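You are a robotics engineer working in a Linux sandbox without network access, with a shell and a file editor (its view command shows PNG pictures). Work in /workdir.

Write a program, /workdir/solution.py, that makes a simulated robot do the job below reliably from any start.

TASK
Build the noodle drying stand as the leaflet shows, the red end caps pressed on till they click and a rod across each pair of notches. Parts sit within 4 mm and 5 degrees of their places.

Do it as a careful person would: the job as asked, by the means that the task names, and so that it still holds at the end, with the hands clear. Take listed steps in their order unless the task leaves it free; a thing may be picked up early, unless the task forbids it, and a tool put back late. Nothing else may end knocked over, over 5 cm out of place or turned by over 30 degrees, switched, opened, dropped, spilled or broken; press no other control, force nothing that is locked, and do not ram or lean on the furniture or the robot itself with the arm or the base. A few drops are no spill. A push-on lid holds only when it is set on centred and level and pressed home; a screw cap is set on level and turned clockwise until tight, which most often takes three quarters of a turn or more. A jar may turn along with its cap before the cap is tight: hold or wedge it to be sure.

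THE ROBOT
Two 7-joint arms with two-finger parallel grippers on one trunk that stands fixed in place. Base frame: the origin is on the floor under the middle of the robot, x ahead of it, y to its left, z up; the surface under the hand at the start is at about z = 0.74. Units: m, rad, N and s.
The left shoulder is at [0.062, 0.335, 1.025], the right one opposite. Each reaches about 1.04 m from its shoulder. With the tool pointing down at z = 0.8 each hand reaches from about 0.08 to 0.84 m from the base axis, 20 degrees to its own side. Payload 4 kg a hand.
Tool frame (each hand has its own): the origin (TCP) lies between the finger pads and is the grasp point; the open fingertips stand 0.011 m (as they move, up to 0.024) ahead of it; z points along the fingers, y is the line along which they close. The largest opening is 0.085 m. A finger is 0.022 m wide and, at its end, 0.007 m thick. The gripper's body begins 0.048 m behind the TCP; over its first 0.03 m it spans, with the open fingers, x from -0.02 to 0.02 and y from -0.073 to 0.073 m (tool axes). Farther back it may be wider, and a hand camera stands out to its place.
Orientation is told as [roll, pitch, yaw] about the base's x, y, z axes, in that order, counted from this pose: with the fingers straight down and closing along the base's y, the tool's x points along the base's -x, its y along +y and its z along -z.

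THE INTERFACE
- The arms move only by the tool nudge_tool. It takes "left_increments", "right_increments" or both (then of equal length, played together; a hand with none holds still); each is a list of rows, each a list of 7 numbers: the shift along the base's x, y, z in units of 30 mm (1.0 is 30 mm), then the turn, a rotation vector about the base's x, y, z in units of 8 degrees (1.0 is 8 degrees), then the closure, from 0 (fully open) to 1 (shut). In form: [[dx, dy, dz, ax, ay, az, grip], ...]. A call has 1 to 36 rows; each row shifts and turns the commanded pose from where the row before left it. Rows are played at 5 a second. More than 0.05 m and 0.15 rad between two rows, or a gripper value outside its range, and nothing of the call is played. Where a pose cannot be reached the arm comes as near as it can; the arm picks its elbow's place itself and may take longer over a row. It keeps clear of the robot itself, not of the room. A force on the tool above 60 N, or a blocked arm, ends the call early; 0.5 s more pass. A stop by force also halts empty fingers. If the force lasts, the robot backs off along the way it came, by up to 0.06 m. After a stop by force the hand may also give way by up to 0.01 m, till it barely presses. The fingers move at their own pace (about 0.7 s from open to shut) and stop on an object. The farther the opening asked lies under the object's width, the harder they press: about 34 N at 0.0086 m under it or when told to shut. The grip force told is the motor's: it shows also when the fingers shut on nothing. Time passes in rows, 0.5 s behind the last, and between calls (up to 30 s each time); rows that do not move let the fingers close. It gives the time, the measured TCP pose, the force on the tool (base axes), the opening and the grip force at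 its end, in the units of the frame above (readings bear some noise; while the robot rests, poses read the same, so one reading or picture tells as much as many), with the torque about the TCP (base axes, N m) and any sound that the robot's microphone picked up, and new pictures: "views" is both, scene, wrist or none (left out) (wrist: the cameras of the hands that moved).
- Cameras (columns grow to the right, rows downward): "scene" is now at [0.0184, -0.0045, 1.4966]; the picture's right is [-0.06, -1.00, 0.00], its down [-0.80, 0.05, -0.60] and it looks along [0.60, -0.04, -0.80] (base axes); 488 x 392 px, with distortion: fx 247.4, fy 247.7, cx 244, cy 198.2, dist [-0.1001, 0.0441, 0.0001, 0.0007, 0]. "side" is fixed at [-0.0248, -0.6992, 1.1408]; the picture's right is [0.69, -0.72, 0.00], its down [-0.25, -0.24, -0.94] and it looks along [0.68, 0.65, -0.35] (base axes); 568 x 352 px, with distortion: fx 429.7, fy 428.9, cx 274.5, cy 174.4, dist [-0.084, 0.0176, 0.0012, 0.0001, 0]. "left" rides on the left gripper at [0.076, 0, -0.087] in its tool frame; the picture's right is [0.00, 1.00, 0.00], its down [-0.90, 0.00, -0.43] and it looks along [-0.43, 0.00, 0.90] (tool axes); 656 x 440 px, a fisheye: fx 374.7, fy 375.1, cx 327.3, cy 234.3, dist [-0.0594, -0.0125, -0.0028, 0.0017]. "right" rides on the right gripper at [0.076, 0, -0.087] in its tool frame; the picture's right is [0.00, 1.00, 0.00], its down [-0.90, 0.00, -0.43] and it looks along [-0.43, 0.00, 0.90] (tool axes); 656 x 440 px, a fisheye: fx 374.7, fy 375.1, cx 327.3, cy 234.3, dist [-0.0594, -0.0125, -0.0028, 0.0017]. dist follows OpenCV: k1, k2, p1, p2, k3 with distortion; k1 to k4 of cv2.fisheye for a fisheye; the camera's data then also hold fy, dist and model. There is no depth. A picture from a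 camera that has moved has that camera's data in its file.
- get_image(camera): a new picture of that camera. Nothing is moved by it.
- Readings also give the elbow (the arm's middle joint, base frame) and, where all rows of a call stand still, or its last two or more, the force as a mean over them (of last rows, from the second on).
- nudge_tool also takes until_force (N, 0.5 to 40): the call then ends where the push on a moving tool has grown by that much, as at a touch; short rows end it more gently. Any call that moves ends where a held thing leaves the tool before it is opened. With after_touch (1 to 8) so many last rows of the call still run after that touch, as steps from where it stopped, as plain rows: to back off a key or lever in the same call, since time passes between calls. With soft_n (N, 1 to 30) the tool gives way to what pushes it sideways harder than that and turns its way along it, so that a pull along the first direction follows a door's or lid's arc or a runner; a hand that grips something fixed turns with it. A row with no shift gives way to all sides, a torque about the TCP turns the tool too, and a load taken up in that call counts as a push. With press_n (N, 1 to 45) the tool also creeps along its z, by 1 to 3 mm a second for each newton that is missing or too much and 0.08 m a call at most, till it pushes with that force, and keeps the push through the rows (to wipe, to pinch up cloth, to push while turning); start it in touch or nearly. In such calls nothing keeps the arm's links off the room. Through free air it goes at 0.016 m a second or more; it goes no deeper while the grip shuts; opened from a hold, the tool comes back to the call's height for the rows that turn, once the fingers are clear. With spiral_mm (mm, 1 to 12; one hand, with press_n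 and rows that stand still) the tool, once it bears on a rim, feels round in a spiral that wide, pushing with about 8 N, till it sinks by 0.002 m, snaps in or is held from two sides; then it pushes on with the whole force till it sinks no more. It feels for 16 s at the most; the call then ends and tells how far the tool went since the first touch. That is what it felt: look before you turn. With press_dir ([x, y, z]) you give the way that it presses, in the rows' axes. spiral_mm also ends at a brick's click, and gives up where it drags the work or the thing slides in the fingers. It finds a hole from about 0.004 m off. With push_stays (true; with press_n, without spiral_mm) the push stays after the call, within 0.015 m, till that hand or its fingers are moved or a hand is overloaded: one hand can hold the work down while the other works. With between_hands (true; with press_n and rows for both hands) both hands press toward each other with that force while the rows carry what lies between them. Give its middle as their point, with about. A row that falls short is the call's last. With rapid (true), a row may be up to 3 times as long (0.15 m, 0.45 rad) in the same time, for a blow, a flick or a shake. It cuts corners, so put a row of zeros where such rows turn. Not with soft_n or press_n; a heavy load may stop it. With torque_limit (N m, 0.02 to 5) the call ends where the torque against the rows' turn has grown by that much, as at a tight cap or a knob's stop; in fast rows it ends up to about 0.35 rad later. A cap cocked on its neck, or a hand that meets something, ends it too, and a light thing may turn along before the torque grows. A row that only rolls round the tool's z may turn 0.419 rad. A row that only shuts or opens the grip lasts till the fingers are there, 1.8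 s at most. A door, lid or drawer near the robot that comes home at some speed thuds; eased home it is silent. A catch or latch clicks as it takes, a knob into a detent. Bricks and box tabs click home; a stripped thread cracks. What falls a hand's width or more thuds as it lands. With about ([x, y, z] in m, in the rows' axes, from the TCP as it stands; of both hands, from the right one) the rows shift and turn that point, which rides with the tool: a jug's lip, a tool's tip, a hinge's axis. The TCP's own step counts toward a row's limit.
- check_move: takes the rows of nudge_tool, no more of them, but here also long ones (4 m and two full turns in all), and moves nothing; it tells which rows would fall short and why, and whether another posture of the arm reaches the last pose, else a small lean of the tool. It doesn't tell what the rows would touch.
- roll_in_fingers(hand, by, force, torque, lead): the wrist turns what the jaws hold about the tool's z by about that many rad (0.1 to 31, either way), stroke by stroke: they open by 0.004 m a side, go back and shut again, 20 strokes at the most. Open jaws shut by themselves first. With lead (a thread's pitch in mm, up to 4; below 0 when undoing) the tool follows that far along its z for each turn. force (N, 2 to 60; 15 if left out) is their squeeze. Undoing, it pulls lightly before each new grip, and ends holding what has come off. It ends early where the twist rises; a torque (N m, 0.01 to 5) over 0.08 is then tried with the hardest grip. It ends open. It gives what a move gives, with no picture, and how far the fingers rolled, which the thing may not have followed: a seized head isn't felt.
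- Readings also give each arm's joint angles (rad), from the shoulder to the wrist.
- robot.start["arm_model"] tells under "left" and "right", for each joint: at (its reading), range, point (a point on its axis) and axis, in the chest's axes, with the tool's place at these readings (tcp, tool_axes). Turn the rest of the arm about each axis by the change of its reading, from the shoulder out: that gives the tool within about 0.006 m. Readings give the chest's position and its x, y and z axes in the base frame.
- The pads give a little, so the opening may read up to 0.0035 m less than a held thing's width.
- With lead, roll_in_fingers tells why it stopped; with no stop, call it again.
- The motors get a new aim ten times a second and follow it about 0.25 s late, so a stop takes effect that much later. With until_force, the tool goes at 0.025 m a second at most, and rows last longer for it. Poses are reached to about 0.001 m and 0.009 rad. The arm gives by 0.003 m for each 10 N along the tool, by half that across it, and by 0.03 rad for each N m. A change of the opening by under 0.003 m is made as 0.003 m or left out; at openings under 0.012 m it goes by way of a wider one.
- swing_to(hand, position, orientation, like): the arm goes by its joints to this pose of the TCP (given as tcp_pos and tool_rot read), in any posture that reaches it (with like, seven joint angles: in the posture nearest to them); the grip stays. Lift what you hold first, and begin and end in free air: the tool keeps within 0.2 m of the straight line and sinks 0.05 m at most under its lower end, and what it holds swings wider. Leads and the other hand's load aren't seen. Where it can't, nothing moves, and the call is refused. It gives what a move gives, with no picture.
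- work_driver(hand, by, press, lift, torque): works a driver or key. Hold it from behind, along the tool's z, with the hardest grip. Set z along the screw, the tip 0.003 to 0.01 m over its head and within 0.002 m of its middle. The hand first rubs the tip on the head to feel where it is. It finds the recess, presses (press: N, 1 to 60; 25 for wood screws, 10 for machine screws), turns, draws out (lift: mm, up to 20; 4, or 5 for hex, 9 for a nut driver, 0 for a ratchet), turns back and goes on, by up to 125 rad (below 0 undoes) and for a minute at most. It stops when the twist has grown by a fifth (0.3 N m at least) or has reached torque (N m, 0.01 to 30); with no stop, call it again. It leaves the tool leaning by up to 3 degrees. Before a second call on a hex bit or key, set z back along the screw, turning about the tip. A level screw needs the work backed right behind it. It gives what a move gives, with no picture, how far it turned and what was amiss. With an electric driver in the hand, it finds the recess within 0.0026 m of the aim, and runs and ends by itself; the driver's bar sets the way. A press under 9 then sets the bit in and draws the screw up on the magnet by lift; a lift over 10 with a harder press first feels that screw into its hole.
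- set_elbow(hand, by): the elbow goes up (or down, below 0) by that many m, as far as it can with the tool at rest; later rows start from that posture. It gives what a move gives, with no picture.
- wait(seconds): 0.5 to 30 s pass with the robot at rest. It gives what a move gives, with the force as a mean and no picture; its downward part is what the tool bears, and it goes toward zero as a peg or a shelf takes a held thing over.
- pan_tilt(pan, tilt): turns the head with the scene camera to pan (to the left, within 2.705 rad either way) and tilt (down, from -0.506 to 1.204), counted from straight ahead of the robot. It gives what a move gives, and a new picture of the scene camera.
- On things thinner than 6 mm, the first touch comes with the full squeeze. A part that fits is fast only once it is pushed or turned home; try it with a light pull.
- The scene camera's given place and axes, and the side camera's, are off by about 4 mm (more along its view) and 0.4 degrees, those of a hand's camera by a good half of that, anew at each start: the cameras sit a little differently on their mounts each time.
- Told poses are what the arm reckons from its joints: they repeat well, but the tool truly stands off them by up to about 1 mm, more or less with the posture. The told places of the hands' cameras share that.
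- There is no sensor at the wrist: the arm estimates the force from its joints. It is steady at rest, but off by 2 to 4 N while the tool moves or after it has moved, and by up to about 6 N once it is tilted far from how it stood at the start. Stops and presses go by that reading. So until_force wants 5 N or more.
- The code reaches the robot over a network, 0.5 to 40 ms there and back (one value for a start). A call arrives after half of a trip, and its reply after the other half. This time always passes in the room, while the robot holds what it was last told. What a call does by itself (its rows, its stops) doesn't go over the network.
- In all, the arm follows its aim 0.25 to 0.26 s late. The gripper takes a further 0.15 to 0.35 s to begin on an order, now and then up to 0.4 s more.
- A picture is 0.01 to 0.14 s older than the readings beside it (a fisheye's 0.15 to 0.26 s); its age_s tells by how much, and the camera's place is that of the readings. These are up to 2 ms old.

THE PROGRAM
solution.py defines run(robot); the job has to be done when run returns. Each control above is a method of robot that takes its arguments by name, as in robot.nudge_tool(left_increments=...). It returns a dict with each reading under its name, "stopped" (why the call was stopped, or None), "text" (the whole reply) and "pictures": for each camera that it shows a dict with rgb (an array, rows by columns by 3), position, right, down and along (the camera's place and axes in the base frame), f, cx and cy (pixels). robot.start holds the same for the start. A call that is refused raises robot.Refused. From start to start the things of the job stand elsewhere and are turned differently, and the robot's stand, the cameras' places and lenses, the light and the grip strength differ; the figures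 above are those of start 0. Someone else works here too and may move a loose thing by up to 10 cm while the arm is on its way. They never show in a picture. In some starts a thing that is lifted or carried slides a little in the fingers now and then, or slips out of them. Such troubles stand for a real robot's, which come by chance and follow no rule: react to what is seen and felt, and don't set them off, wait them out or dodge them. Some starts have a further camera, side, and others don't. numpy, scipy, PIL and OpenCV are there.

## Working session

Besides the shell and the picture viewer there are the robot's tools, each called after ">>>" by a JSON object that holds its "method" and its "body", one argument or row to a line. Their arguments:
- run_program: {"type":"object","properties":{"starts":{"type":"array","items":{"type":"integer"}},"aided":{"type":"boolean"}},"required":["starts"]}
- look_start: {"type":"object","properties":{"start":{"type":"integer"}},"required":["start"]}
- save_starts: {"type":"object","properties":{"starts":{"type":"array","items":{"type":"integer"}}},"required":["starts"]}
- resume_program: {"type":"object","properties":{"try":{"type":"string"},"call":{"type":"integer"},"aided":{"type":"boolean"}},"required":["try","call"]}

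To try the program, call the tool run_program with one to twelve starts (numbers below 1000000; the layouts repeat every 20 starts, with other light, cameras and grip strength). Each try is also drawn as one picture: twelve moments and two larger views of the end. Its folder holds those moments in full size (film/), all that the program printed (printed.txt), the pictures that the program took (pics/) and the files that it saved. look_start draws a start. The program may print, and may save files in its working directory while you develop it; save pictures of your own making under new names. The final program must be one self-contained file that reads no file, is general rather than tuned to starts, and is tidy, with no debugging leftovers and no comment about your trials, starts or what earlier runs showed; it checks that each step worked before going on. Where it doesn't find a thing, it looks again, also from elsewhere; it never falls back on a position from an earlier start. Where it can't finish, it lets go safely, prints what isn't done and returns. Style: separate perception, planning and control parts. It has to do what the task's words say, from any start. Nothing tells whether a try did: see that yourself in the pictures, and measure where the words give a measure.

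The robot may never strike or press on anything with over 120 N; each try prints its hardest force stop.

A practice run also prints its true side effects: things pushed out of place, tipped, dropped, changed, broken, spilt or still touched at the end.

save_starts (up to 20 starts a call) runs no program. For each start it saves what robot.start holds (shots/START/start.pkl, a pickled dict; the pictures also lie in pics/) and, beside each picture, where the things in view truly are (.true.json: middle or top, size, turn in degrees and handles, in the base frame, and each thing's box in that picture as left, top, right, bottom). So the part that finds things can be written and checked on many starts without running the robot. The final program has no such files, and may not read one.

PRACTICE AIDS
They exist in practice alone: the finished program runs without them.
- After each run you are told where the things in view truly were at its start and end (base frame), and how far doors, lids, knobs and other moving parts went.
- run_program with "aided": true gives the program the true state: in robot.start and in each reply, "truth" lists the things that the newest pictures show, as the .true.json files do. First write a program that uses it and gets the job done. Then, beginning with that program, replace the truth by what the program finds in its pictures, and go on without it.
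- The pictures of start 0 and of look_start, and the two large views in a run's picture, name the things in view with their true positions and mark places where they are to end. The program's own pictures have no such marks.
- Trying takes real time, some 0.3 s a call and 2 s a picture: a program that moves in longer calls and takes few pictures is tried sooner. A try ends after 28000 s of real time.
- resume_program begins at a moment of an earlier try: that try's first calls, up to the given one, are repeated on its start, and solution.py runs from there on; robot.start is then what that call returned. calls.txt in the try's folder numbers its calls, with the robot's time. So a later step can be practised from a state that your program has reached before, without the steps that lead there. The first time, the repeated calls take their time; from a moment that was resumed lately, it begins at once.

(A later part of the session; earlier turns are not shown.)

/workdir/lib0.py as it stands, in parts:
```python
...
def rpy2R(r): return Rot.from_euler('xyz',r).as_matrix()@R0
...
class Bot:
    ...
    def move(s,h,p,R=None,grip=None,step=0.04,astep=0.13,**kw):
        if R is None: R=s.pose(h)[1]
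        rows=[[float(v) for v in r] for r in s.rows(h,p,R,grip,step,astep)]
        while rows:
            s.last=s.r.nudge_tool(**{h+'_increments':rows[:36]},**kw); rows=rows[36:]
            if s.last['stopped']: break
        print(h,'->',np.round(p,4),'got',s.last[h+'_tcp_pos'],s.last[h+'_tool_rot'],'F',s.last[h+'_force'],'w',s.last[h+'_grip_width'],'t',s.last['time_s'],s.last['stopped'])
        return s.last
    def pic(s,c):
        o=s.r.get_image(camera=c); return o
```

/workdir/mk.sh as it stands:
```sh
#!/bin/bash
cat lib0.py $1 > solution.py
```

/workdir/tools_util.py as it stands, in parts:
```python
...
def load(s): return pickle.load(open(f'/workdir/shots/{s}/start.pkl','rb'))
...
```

View /workdir/tmp/a.png

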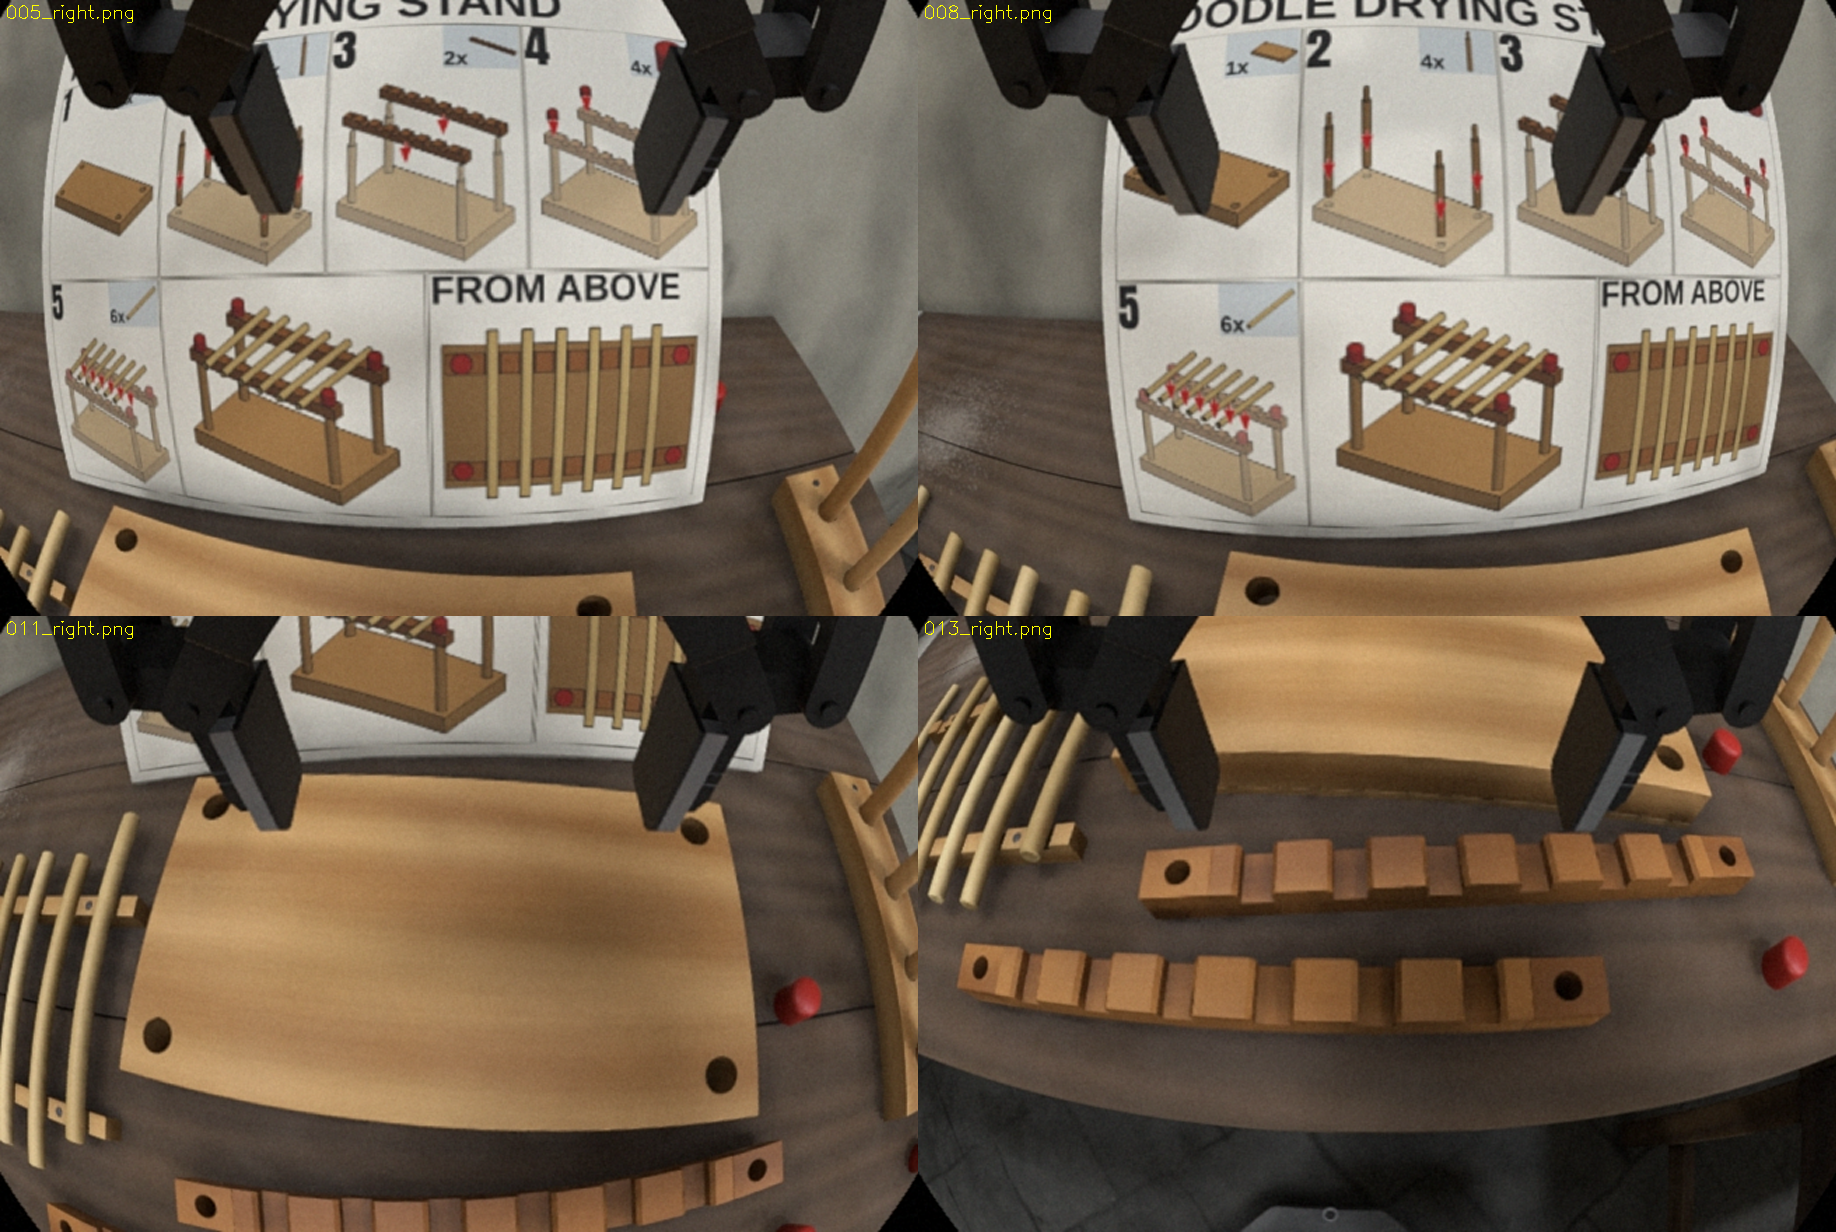

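View /workdir/tmp/b.png

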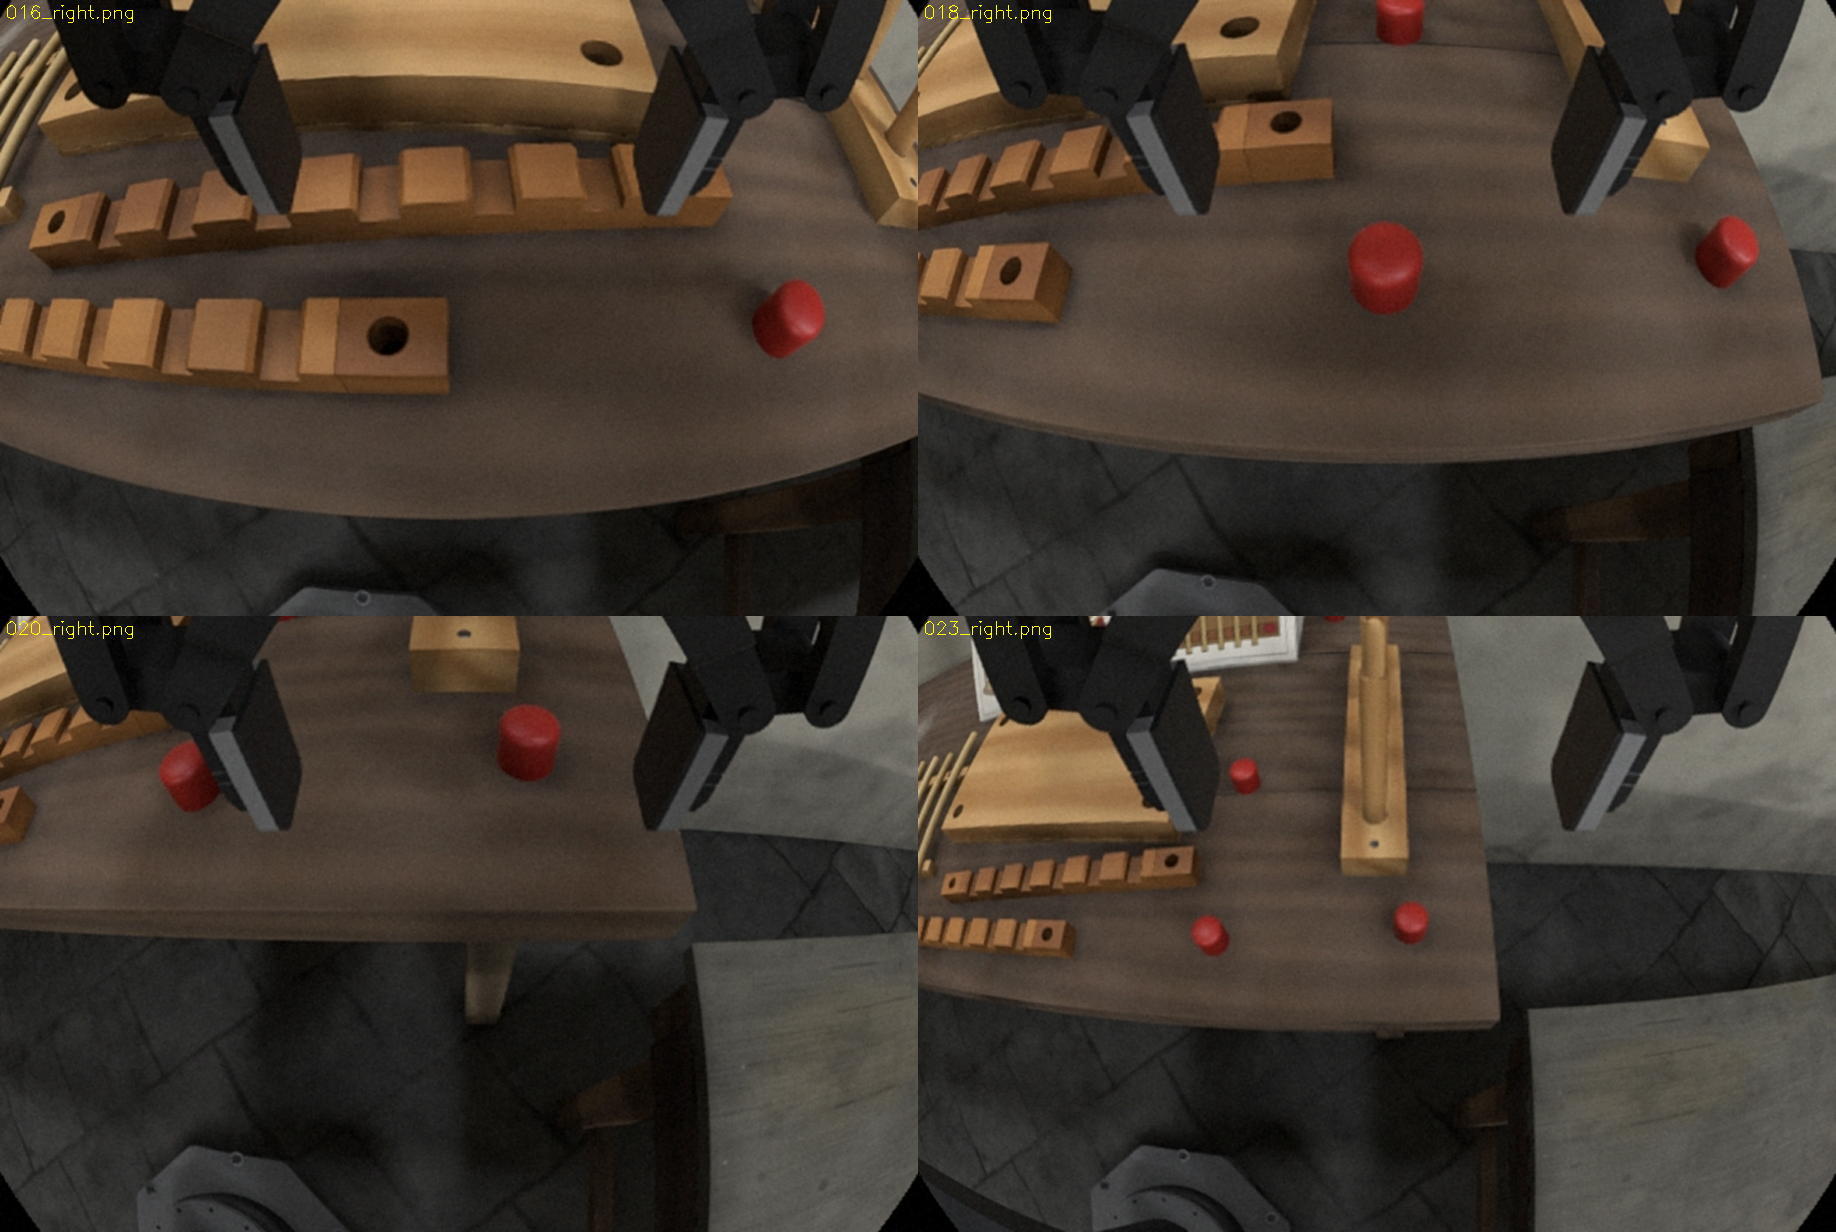

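View /workdir/tmp/c.png

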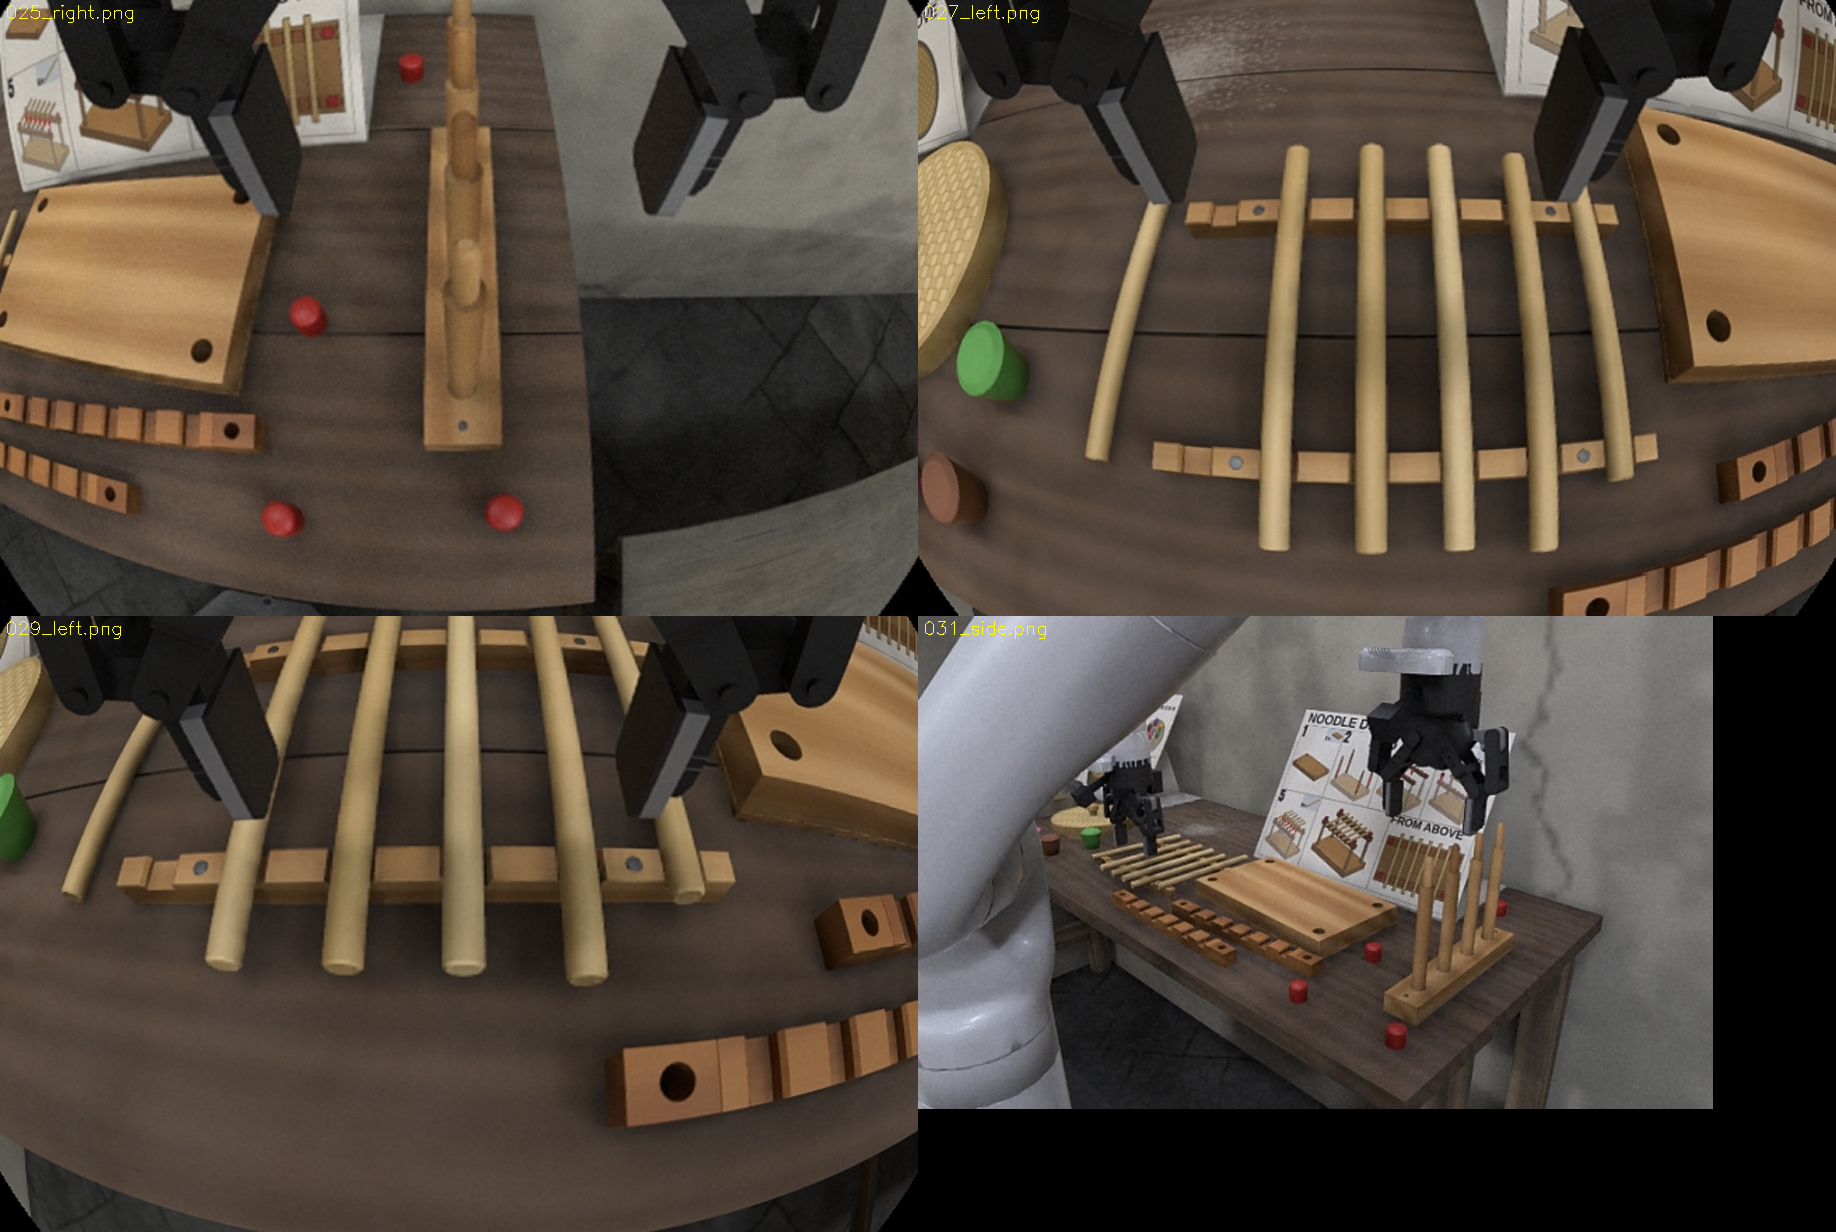

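```bash
cd /workdir; cat > camlib.py <<'E'
import numpy as np, cv2, json
class Cam:
    def __init__(s,d):
        s.p=np.array(d['position'],float)
        R=np.array([d['right'],d['down'],d['along']],float)
        u,_,vt=np.linalg.svd(R); s.R=u@vt
        s.fx=d['f']; s.fy=d.get('fy',d['f']); s.cx=d['cx']; s.cy=d['cy']
        s.k=np.array(d.get('dist',[0]*5),float); s.fish=d.get('model')=='fisheye'
        s.rgb=d.get('rgb')
    def project(s,P):
        q=(np.asarray(P,float)-s.p)@s.R.T
        x,y,z=q[...,0],q[...,1],q[...,2]; k=s.k
        if s.fish:
            r=np.hypot(x,y)+1e-12; t=np.arctan2(r,z); t2=t*t
            d=t*(1+t2*(k[0]+t2*(k[1]+t2*(k[2]+t2*k[3]))))/r
            u,v=x*d,y*d
        else:
            z=np.maximum(z,1e-6); x=x/z;y=y/z;r2=x*x+y*y
            d=1+r2*(k[0]+r2*(k[1]+r2*k[4]))
            u=x*d+2*k[2]*x*y+k[3]*(r2+2*x*x); v=y*d+k[2]*(r2+2*y*y)+2*k[3]*x*y
        return np.stack([s.fx*u+s.cx,s.fy*v+s.cy],-1)
    def rays(s,uv):
        uv=np.asarray(uv,float); u=(uv[...,0]-s.cx)/s.fx; v=(uv[...,1]-s.cy)/s.fy; k=s.k
        if s.fish:
            r=np.hypot(u,v)+1e-12; t=r.copy()
            for _ in range(20):
                t2=t*t; t=r/(1+t2*(k[0]+t2*(k[1]+t2*(k[2]+t2*k[3]))))
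            d=np.stack([u/r*np.sin(t),v/r*np.sin(t),np.cos(t)],-1)
        else:
            x,y=u.copy(),v.copy()
            for _ in range(20):
                r2=x*x+y*y; d=1+r2*(k[0]+r2*(k[1]+r2*k[4]))
                x,y=(u-2*k[2]*x*y-k[3]*(r2+2*x*x))/d,(v-k[2]*(r2+2*y*y)-2*k[3]*x*y)/d
            d=np.stack([x,y,np.ones_like(x)],-1); d/=np.linalg.norm(d,axis=-1,keepdims=True)
        return d@s.R
    def on_z(s,uv,z):
        d=s.rays(uv); return s.p+d*((z-s.p[2])/d[...,2])[...,None]
    def plane(s,o,ex,ey,nx,ny):
        i,j=np.meshgrid(np.arange(nx),np.arange(ny))
        P=np.array(o)+i[...,None]*np.array(ex)+j[...,None]*np.array(ey)
        uv=s.project(P).astype(np.float32)
        return cv2.remap(s.rgb,uv[...,0],uv[...,1],cv2.INTER_CUBIC)
def loadcam(f):
    d=json.load(open(f.replace('.png','.json'))); d['rgb']=cv2.imread(f)[...,::-1].copy(); return Cam(d)
E
cat > m1.py <<'E'
from camlib import *
P='runs/003_start0/pics/'
def grid(im,res,step,x0=0,y0=0):
    im=im.copy()
    for k in range(0,int(im.shape[1]*res/step)+1):
        x=int(round(k*step/res)); im[::4,min(x,im.shape[1]-1)]=(0,255,255) if k%5==0 else (0,120,255)
    for k in range(0,int(im.shape[0]*res/step)+1):
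        y=int(round(k*step/res)); im[min(y,im.shape[0]-1),::4]=(0,255,255) if k%5==0 else (0,120,255)
    return im
res=0.0002
c=loadcam(P+'013_right.png')
a=np.radians(-90);ex=np.array([np.cos(a),np.sin(a),0]);ey=np.array([-1,0,0])
im1=c.plane(np.array([0.403,-0.025,0.76])-0.15*ex-0.02*ey,ex*res,ey*res,1500,200)
a=np.radians(-87);ex=np.array([np.cos(a),np.sin(a),0]);ey=np.array([ex[1],-ex[0],0])
im2=c.plane(np.array([0.455,-0.122,0.76])-0.15*ex-0.02*ey,ex*res,ey*res,1500,200)
c=loadcam(P+'011_right.png')
a=np.radians(-93);ex=np.array([np.cos(a),np.sin(a),0]);ey=np.array([ex[1],-ex[0],0])
im3=c.plane(np.array([0.576,-0.102,0.77])-0.15*ex-0.09*ey,ex*res,ey*res,1500,900)
cv2.imwrite('tmp/a.png',np.vstack([grid(i,res,0.01) for i in (im1,im2,im3)])[...,::-1])
c=loadcam(P+'003_right.png')
ims=[]
for x in (0.658,0.603):
    p=np.array([x,-0.387,0.94]); d=p-c.p; d[2]=0; d/=np.linalg.norm(d); ex=np.array([d[1],-d[0],0])
    ims.append(grid(c.plane(p-0.03*ex,ex*res,[0,0,-res],300,1050),res,0.01))
c=loadcam(P+'023_right.png')
for x in (0.493,):
    p=np.array([x,-0.387,0.94]); d=p-c.p; d[2]=0; d/=np.linalg.norm(d); ex=np.array([d[1],-d[0],0])
    ims.append(grid(c.plane(p-0.03*ex,ex*res,[0,0,-res],300,1050),res,0.01))
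c=loadcam(P+'031_side.png')
for x in (0.493,):
    p=np.array([x,-0.387,0.94]); d=p-c.p; d[2]=0; d/=np.linalg.norm(d); ex=np.array([d[1],-d[0],0])
    ims.append(grid(c.plane(p-0.03*ex,ex*res,[0,0,-res],300,1050),res,0.01))
cv2.imwrite('tmp/b.png',np.hstack(ims)[...,::-1])
E
python3 m1.py
```

```text
(no output)
```

View /workdir/tmp/a.png

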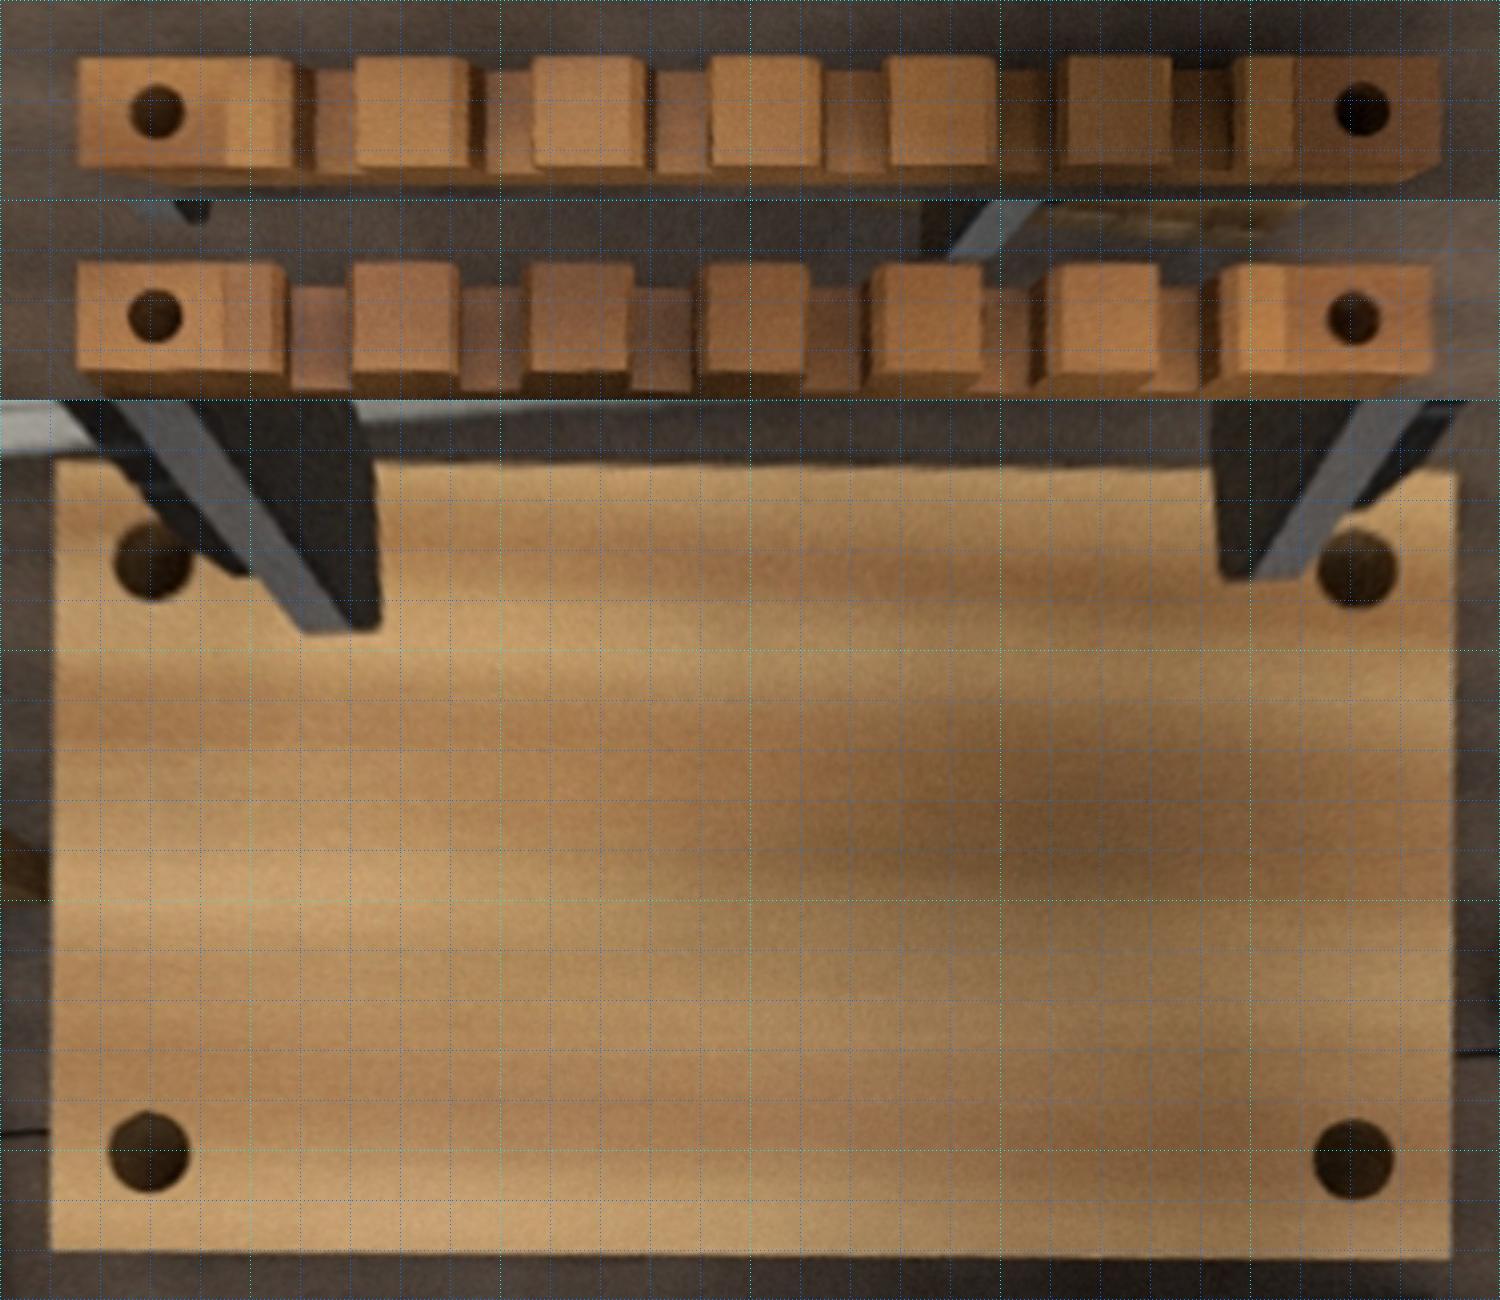

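View /workdir/tmp/b.png

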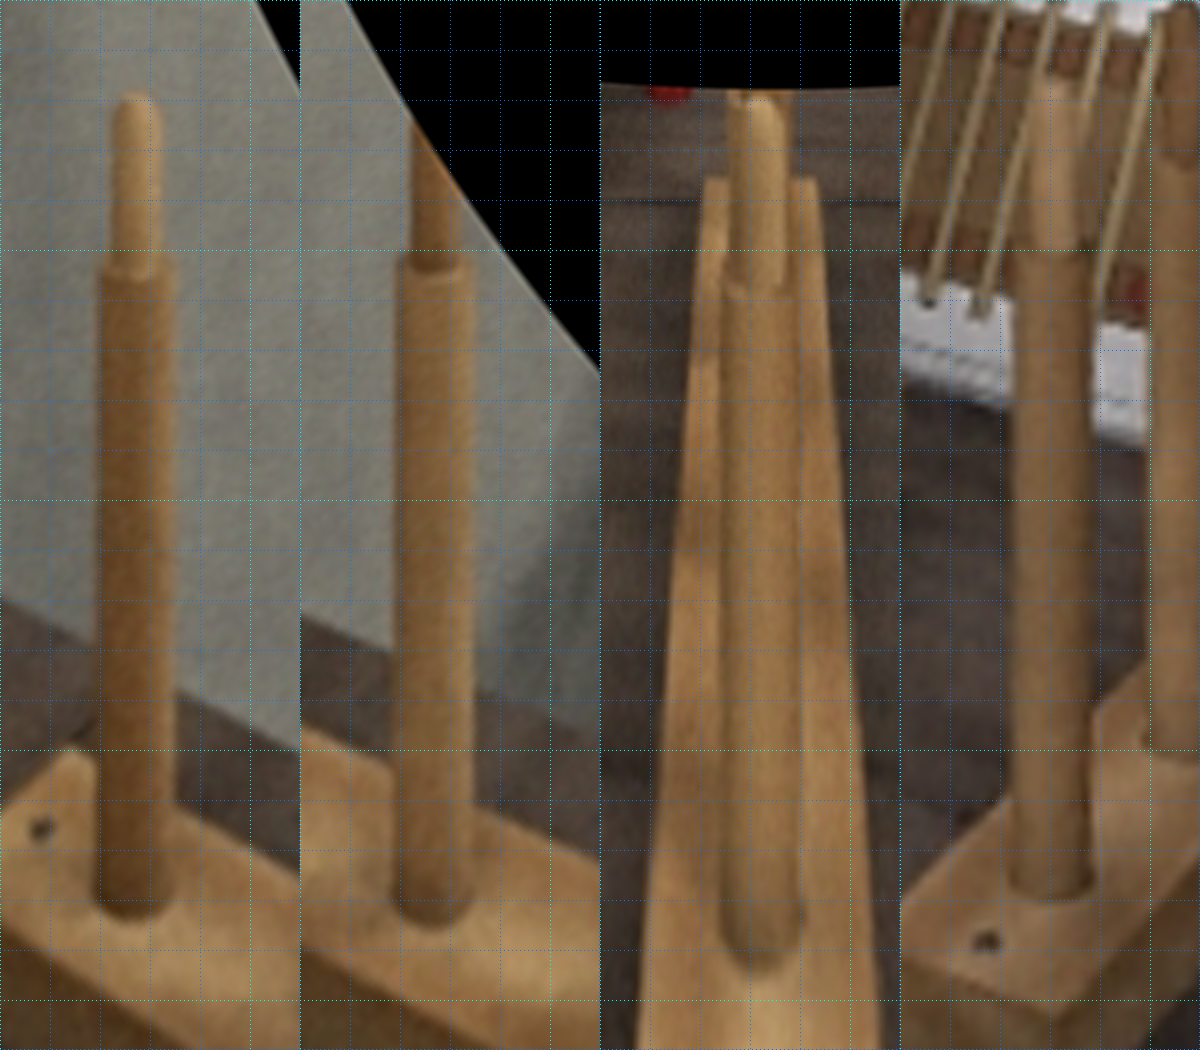

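```bash
cd /workdir; cat > exp2.py <<'E'
def run(robot):
    b=Bot(robot)
    def rep(tag,o):
        b.last=o
        print(tag,o['right_tcp_pos'],o['right_tool_rot'],o['right_force'],o['right_ft_torque'],o['right_grip_width'],o['time_s'])
    b.move('left',[0.45,0.35,1.08])
    b.move('right',[0.56,-0.11,0.92],rpy2R([0,0,0]))
    for i in range(2): rep('zero',robot.nudge_tool(right_increments=[[0,0,0,0,0,0,0]]))
    rep('wait',robot.wait(seconds=1.0))
    for ax in (0,1,2):
      for d in (0.3,0.3,0.3,0.3,-0.3,-0.3,-0.3,-0.3):
        r=[0]*7; r[ax]=d/30
        rep(f'ax{ax} {d}',robot.nudge_tool(right_increments=[r]))
    for ax in (3,4,5):
      for d in (0.003,0.003,0.003,0.003,-0.003,-0.003,-0.003,-0.003):
        r=[0]*7; r[ax]=d/np.radians(8)
        rep(f'ax{ax} {d}',robot.nudge_tool(right_increments=[r]))
    log=[]
    for p,r in [([0.57,-0.10,0.93],[0,0,0]),([0.57,-0.10,0.93],[0,0,0.8]),([0.57,-0.10,0.95],[0,0,1.57]),([0.57,-0.10,0.93],[0,0,-0.8]),([0.57,-0.10,0.95],[0,0,-1.57]),([0.57,-0.10,1.05],[0,0,0]),([0.62,-0.10,0.93],[0,0.4,0]),([0.55,-0.10,0.93],[0,-0.3,0]),([0.57,-0.10,0.93],[0.4,0,0]),([0.57,-0.10,0.93],[-0.4,0,0])]:
        b.move('right',p,rpy2R(r)); 
        robot.nudge_tool(right_increments=[[0]*7]); 
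        o=b.pic('right')
    for g in (0.3,0.5,0.7,1.0):
        rep('grip',robot.nudge_tool(right_increments=[[0,0,0,0,0,0,g]]*2)); b.pic('right')
E
./mk.sh exp2.py
```

```text
(no output)
```

>>> {"method": "run_program", "body": {
  "starts": [0]
}}

```text
start 0: the program ran to its end; ended at 73 s after 91 calls; force stops 0; side effects: none; picture: runs/004_start0/film.png
truly, at the start (base frame, m): wooden base middle [0.576, -0.102, 0.755], turned -93.0 degrees; post middle [0.658, -0.387, 0.831], turned -90.0 degrees; post middle [0.603, -0.387, 0.831], turned -90.0 degrees; post middle [0.548, -0.387, 0.831], turned -90.0 degrees; post middle [0.493, -0.387, 0.831], turned -90.0 degrees; notched rail middle [0.455, -0.122, 0.75], turned -87.0 degrees; notched rail middle [0.403, -0.025, 0.75], turned -90.0 degrees; noodle rod middle [0.555, 0.085, 0.758], turned -90.0 degrees; noodle rod middle [0.529, 0.119, 0.758], turned -91.0 degrees; noodle rod middle [0.533, 0.156, 0.758], turned -90.0 degrees; noodle rod middle [0.533, 0.19, 0.758], turned -90.0 degrees; noodle rod middle [0.533, 0.228, 0.758], turned -90.0 degrees; noodle rod middle [0.562, 0.31, 0.746], turned -95.0 degrees; red end cap middle [0.784, -0.343, 0.751], turned -34.0 degrees; red end cap middle [0.543, -0.286, 0.751], turned 85.0 degrees; red end cap middle [0.409, -0.278, 0.751], turned -101.0 degrees
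truly, at the end (base frame, m): wooden base middle [0.576, -0.102, 0.755], turned -93.0 degrees; post middle [0.658, -0.387, 0.831], turned -90.0 degrees; post middle [0.603, -0.387, 0.831], turned -90.0 degrees; post middle [0.548, -0.387, 0.831], turned -90.0 degrees; post middle [0.493, -0.387, 0.831], turned -90.0 degrees; notched rail middle [0.455, -0.122, 0.75], turned -87.0 degrees; notched rail middle [0.403, -0.025, 0.75], turned -90.0 degrees; noodle rod middle [0.555, 0.085, 0.758], turned -90.0 degrees; noodle rod middle [0.529, 0.119, 0.758], turned -91.0 degrees; noodle rod middle [0.533, 0.156, 0.758], turned -90.0 degrees; noodle rod middle [0.533, 0.19, 0.758], turned -90.0 degrees; noodle rod middle [0.533, 0.228, 0.758], turned -90.0 degrees; noodle rod middle [0.562, 0.31, 0.746], turned -95.0 degrees; red end cap middle [0.784, -0.343, 0.751], turned -34.0 degrees; red end cap middle [0.543, -0.286, 0.751], turned 85.0 degrees; red end cap middle [0.409, -0.278, 0.751], turned -101.0 degrees
3, -1.1, -2.0] [0.17, 0.08, 0.03] 0.0851 35.1
ax5 0.003 [0.5598, -0.1098, 0.9204] [0.0, 0.0, 0.0] [0.4, -1.2, -2.0] [0.17, 0.09, 0.03] 0.0851 35.8
ax5 0.003 [0.5598, -0.1098, 0.9205] [0.0, 0.0, 0.007] [0.4, -0.5, -2.0] [0.03, 0.05, 0.01] 0.0851 36.5
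ax5 0.003 [0.5598, -0.1098, 0.9203] [0.0, 0.0, 0.009] [0.4, -0.4, -2.1] [0.05, 0.03, -0.04] 0.0851 37.2
ax5 0.003 [0.5598, -0.1099, 0.9203] [0.0, 0.0, 0.009] [0.4, -0.4, -2.1] [0.04, 0.03, -0.04] 0.0851 37.9
ax5 -0.003 [0.5598, -0.1098, 0.9204] [0.0, 0.0, 0.009] [0.4, -0.4, -2.1] [0.05, 0.04, -0.04] 0.0851 38.6
ax5 -0.003 [0.5598, -0.1098, 0.9204] [0.0, 0.0, 0.009] [0.4, -0.4, -2.1] [0.05, 0.03, -0.03] 0.0851 39.3
ax5 -0.003 [0.5598, -0.1099, 0.9202] [0.0, 0.0, -0.002] [0.1, -0.4, -1.6] [0.2, 0.01, 0.05] 0.0851 40.0
ax5 -0.003 [0.5598, -0.1099, 0.9205] [0.0, 0.0, 0.0] [0.2, -0.3, -1.6] [0.19, 0.0, 0.05] 0.0851 40.7
right -> [ 0.57 -0.1   0.93] got [0.5703, -0.1001, 0.9297] [0.0, 0.002, -0.002] F [-0.3, 0.3, -1.1] w 0.0851 t 41.4 None
right -> [ 0.57 -0.1   0.93] got [0.5702, -0.0998, 0.9293] [0.005, -0.002, 0.799] F [-0.8, -0.3, -1.8] w 0.0851 t 44.0 None
right -> [ 0.57 -0.1   0.95] got [0.5706, -0.1001, 0.9386] [0.002, 0.0, 1.131] F [0.3, -0.5, -1.4] w 0.0851 t 46.4 None
right -> [ 0.57 -0.1   0.93] got [0.5703, -0.0999, 0.9297] [-0.007, -0.005, -0.805] F [0.2, -0.1, -1.2] w 0.0851 t 50.6 None
right -> [ 0.57 -0.1   0.95] got [0.57, -0.1, 0.9499] [-0.002, 0.0, -1.566] F [-0.3, 0.2, -2.2] w 0.0851 t 53.0 None
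right -> [ 0.57 -0.1   1.05] got [0.5692, -0.0996, 1.0502] [0.01, 0.004, 0.002] F [1.0, -0.7, -1.3] w 0.0851 t 56.8 None
right -> [ 0.62 -0.1   0.93] got [0.613, -0.1004, 0.948] [-0.005, 0.34, -0.003] F [-1.6, -0.1, -2.2] w 0.0851 t 59.6 None
right -> [ 0.55 -0.1   0.93] got [0.5507, -0.1005, 0.9294] [0.002, -0.3, -0.002] F [0.6, 0.9, -2.0] w 0.0851 t 62.2 None
right -> [ 0.57 -0.1   0.93] got [0.569, -0.0992, 0.9306] [0.4, -0.002, -0.002] F [-0.3, -2.0, -0.4] w 0.0851 t 64.2 None
right -> [ 0.57 -0.1   0.93] got [0.5705, -0.1005, 0.9294] [-0.398, 0.004, -0.004] F [-1.6, 1.4, -2.7] w 0.0851 t 66.8 None
grip [0.5702, -0.1, 0.9297] [-0.396, 0.004, -0.002] [-2.3, 2.2, -2.5] [-0.32, -0.31, 0.13] 0.0593 68.8
grip [0.5702, -0.1, 0.9297] [-0.396, 0.004, -0.002] [-2.2, 2.2, -2.5] [-0.31, -0.29, 0.12] 0.0424 70.1
grip [0.5702, -0.1001, 0.9297] [-0.396, 0.004, -0.002] [-2.2, 2.2, -2.5] [-0.31, -0.3, 0.13] 0.0253 71.5
grip [0.5702, -0.1, 0.9297] [-0.396, 0.004, -0.002] [-2.2, 2.2, -2.5] [-0.32, -0.3, 0.12] 0.0 73.0
```

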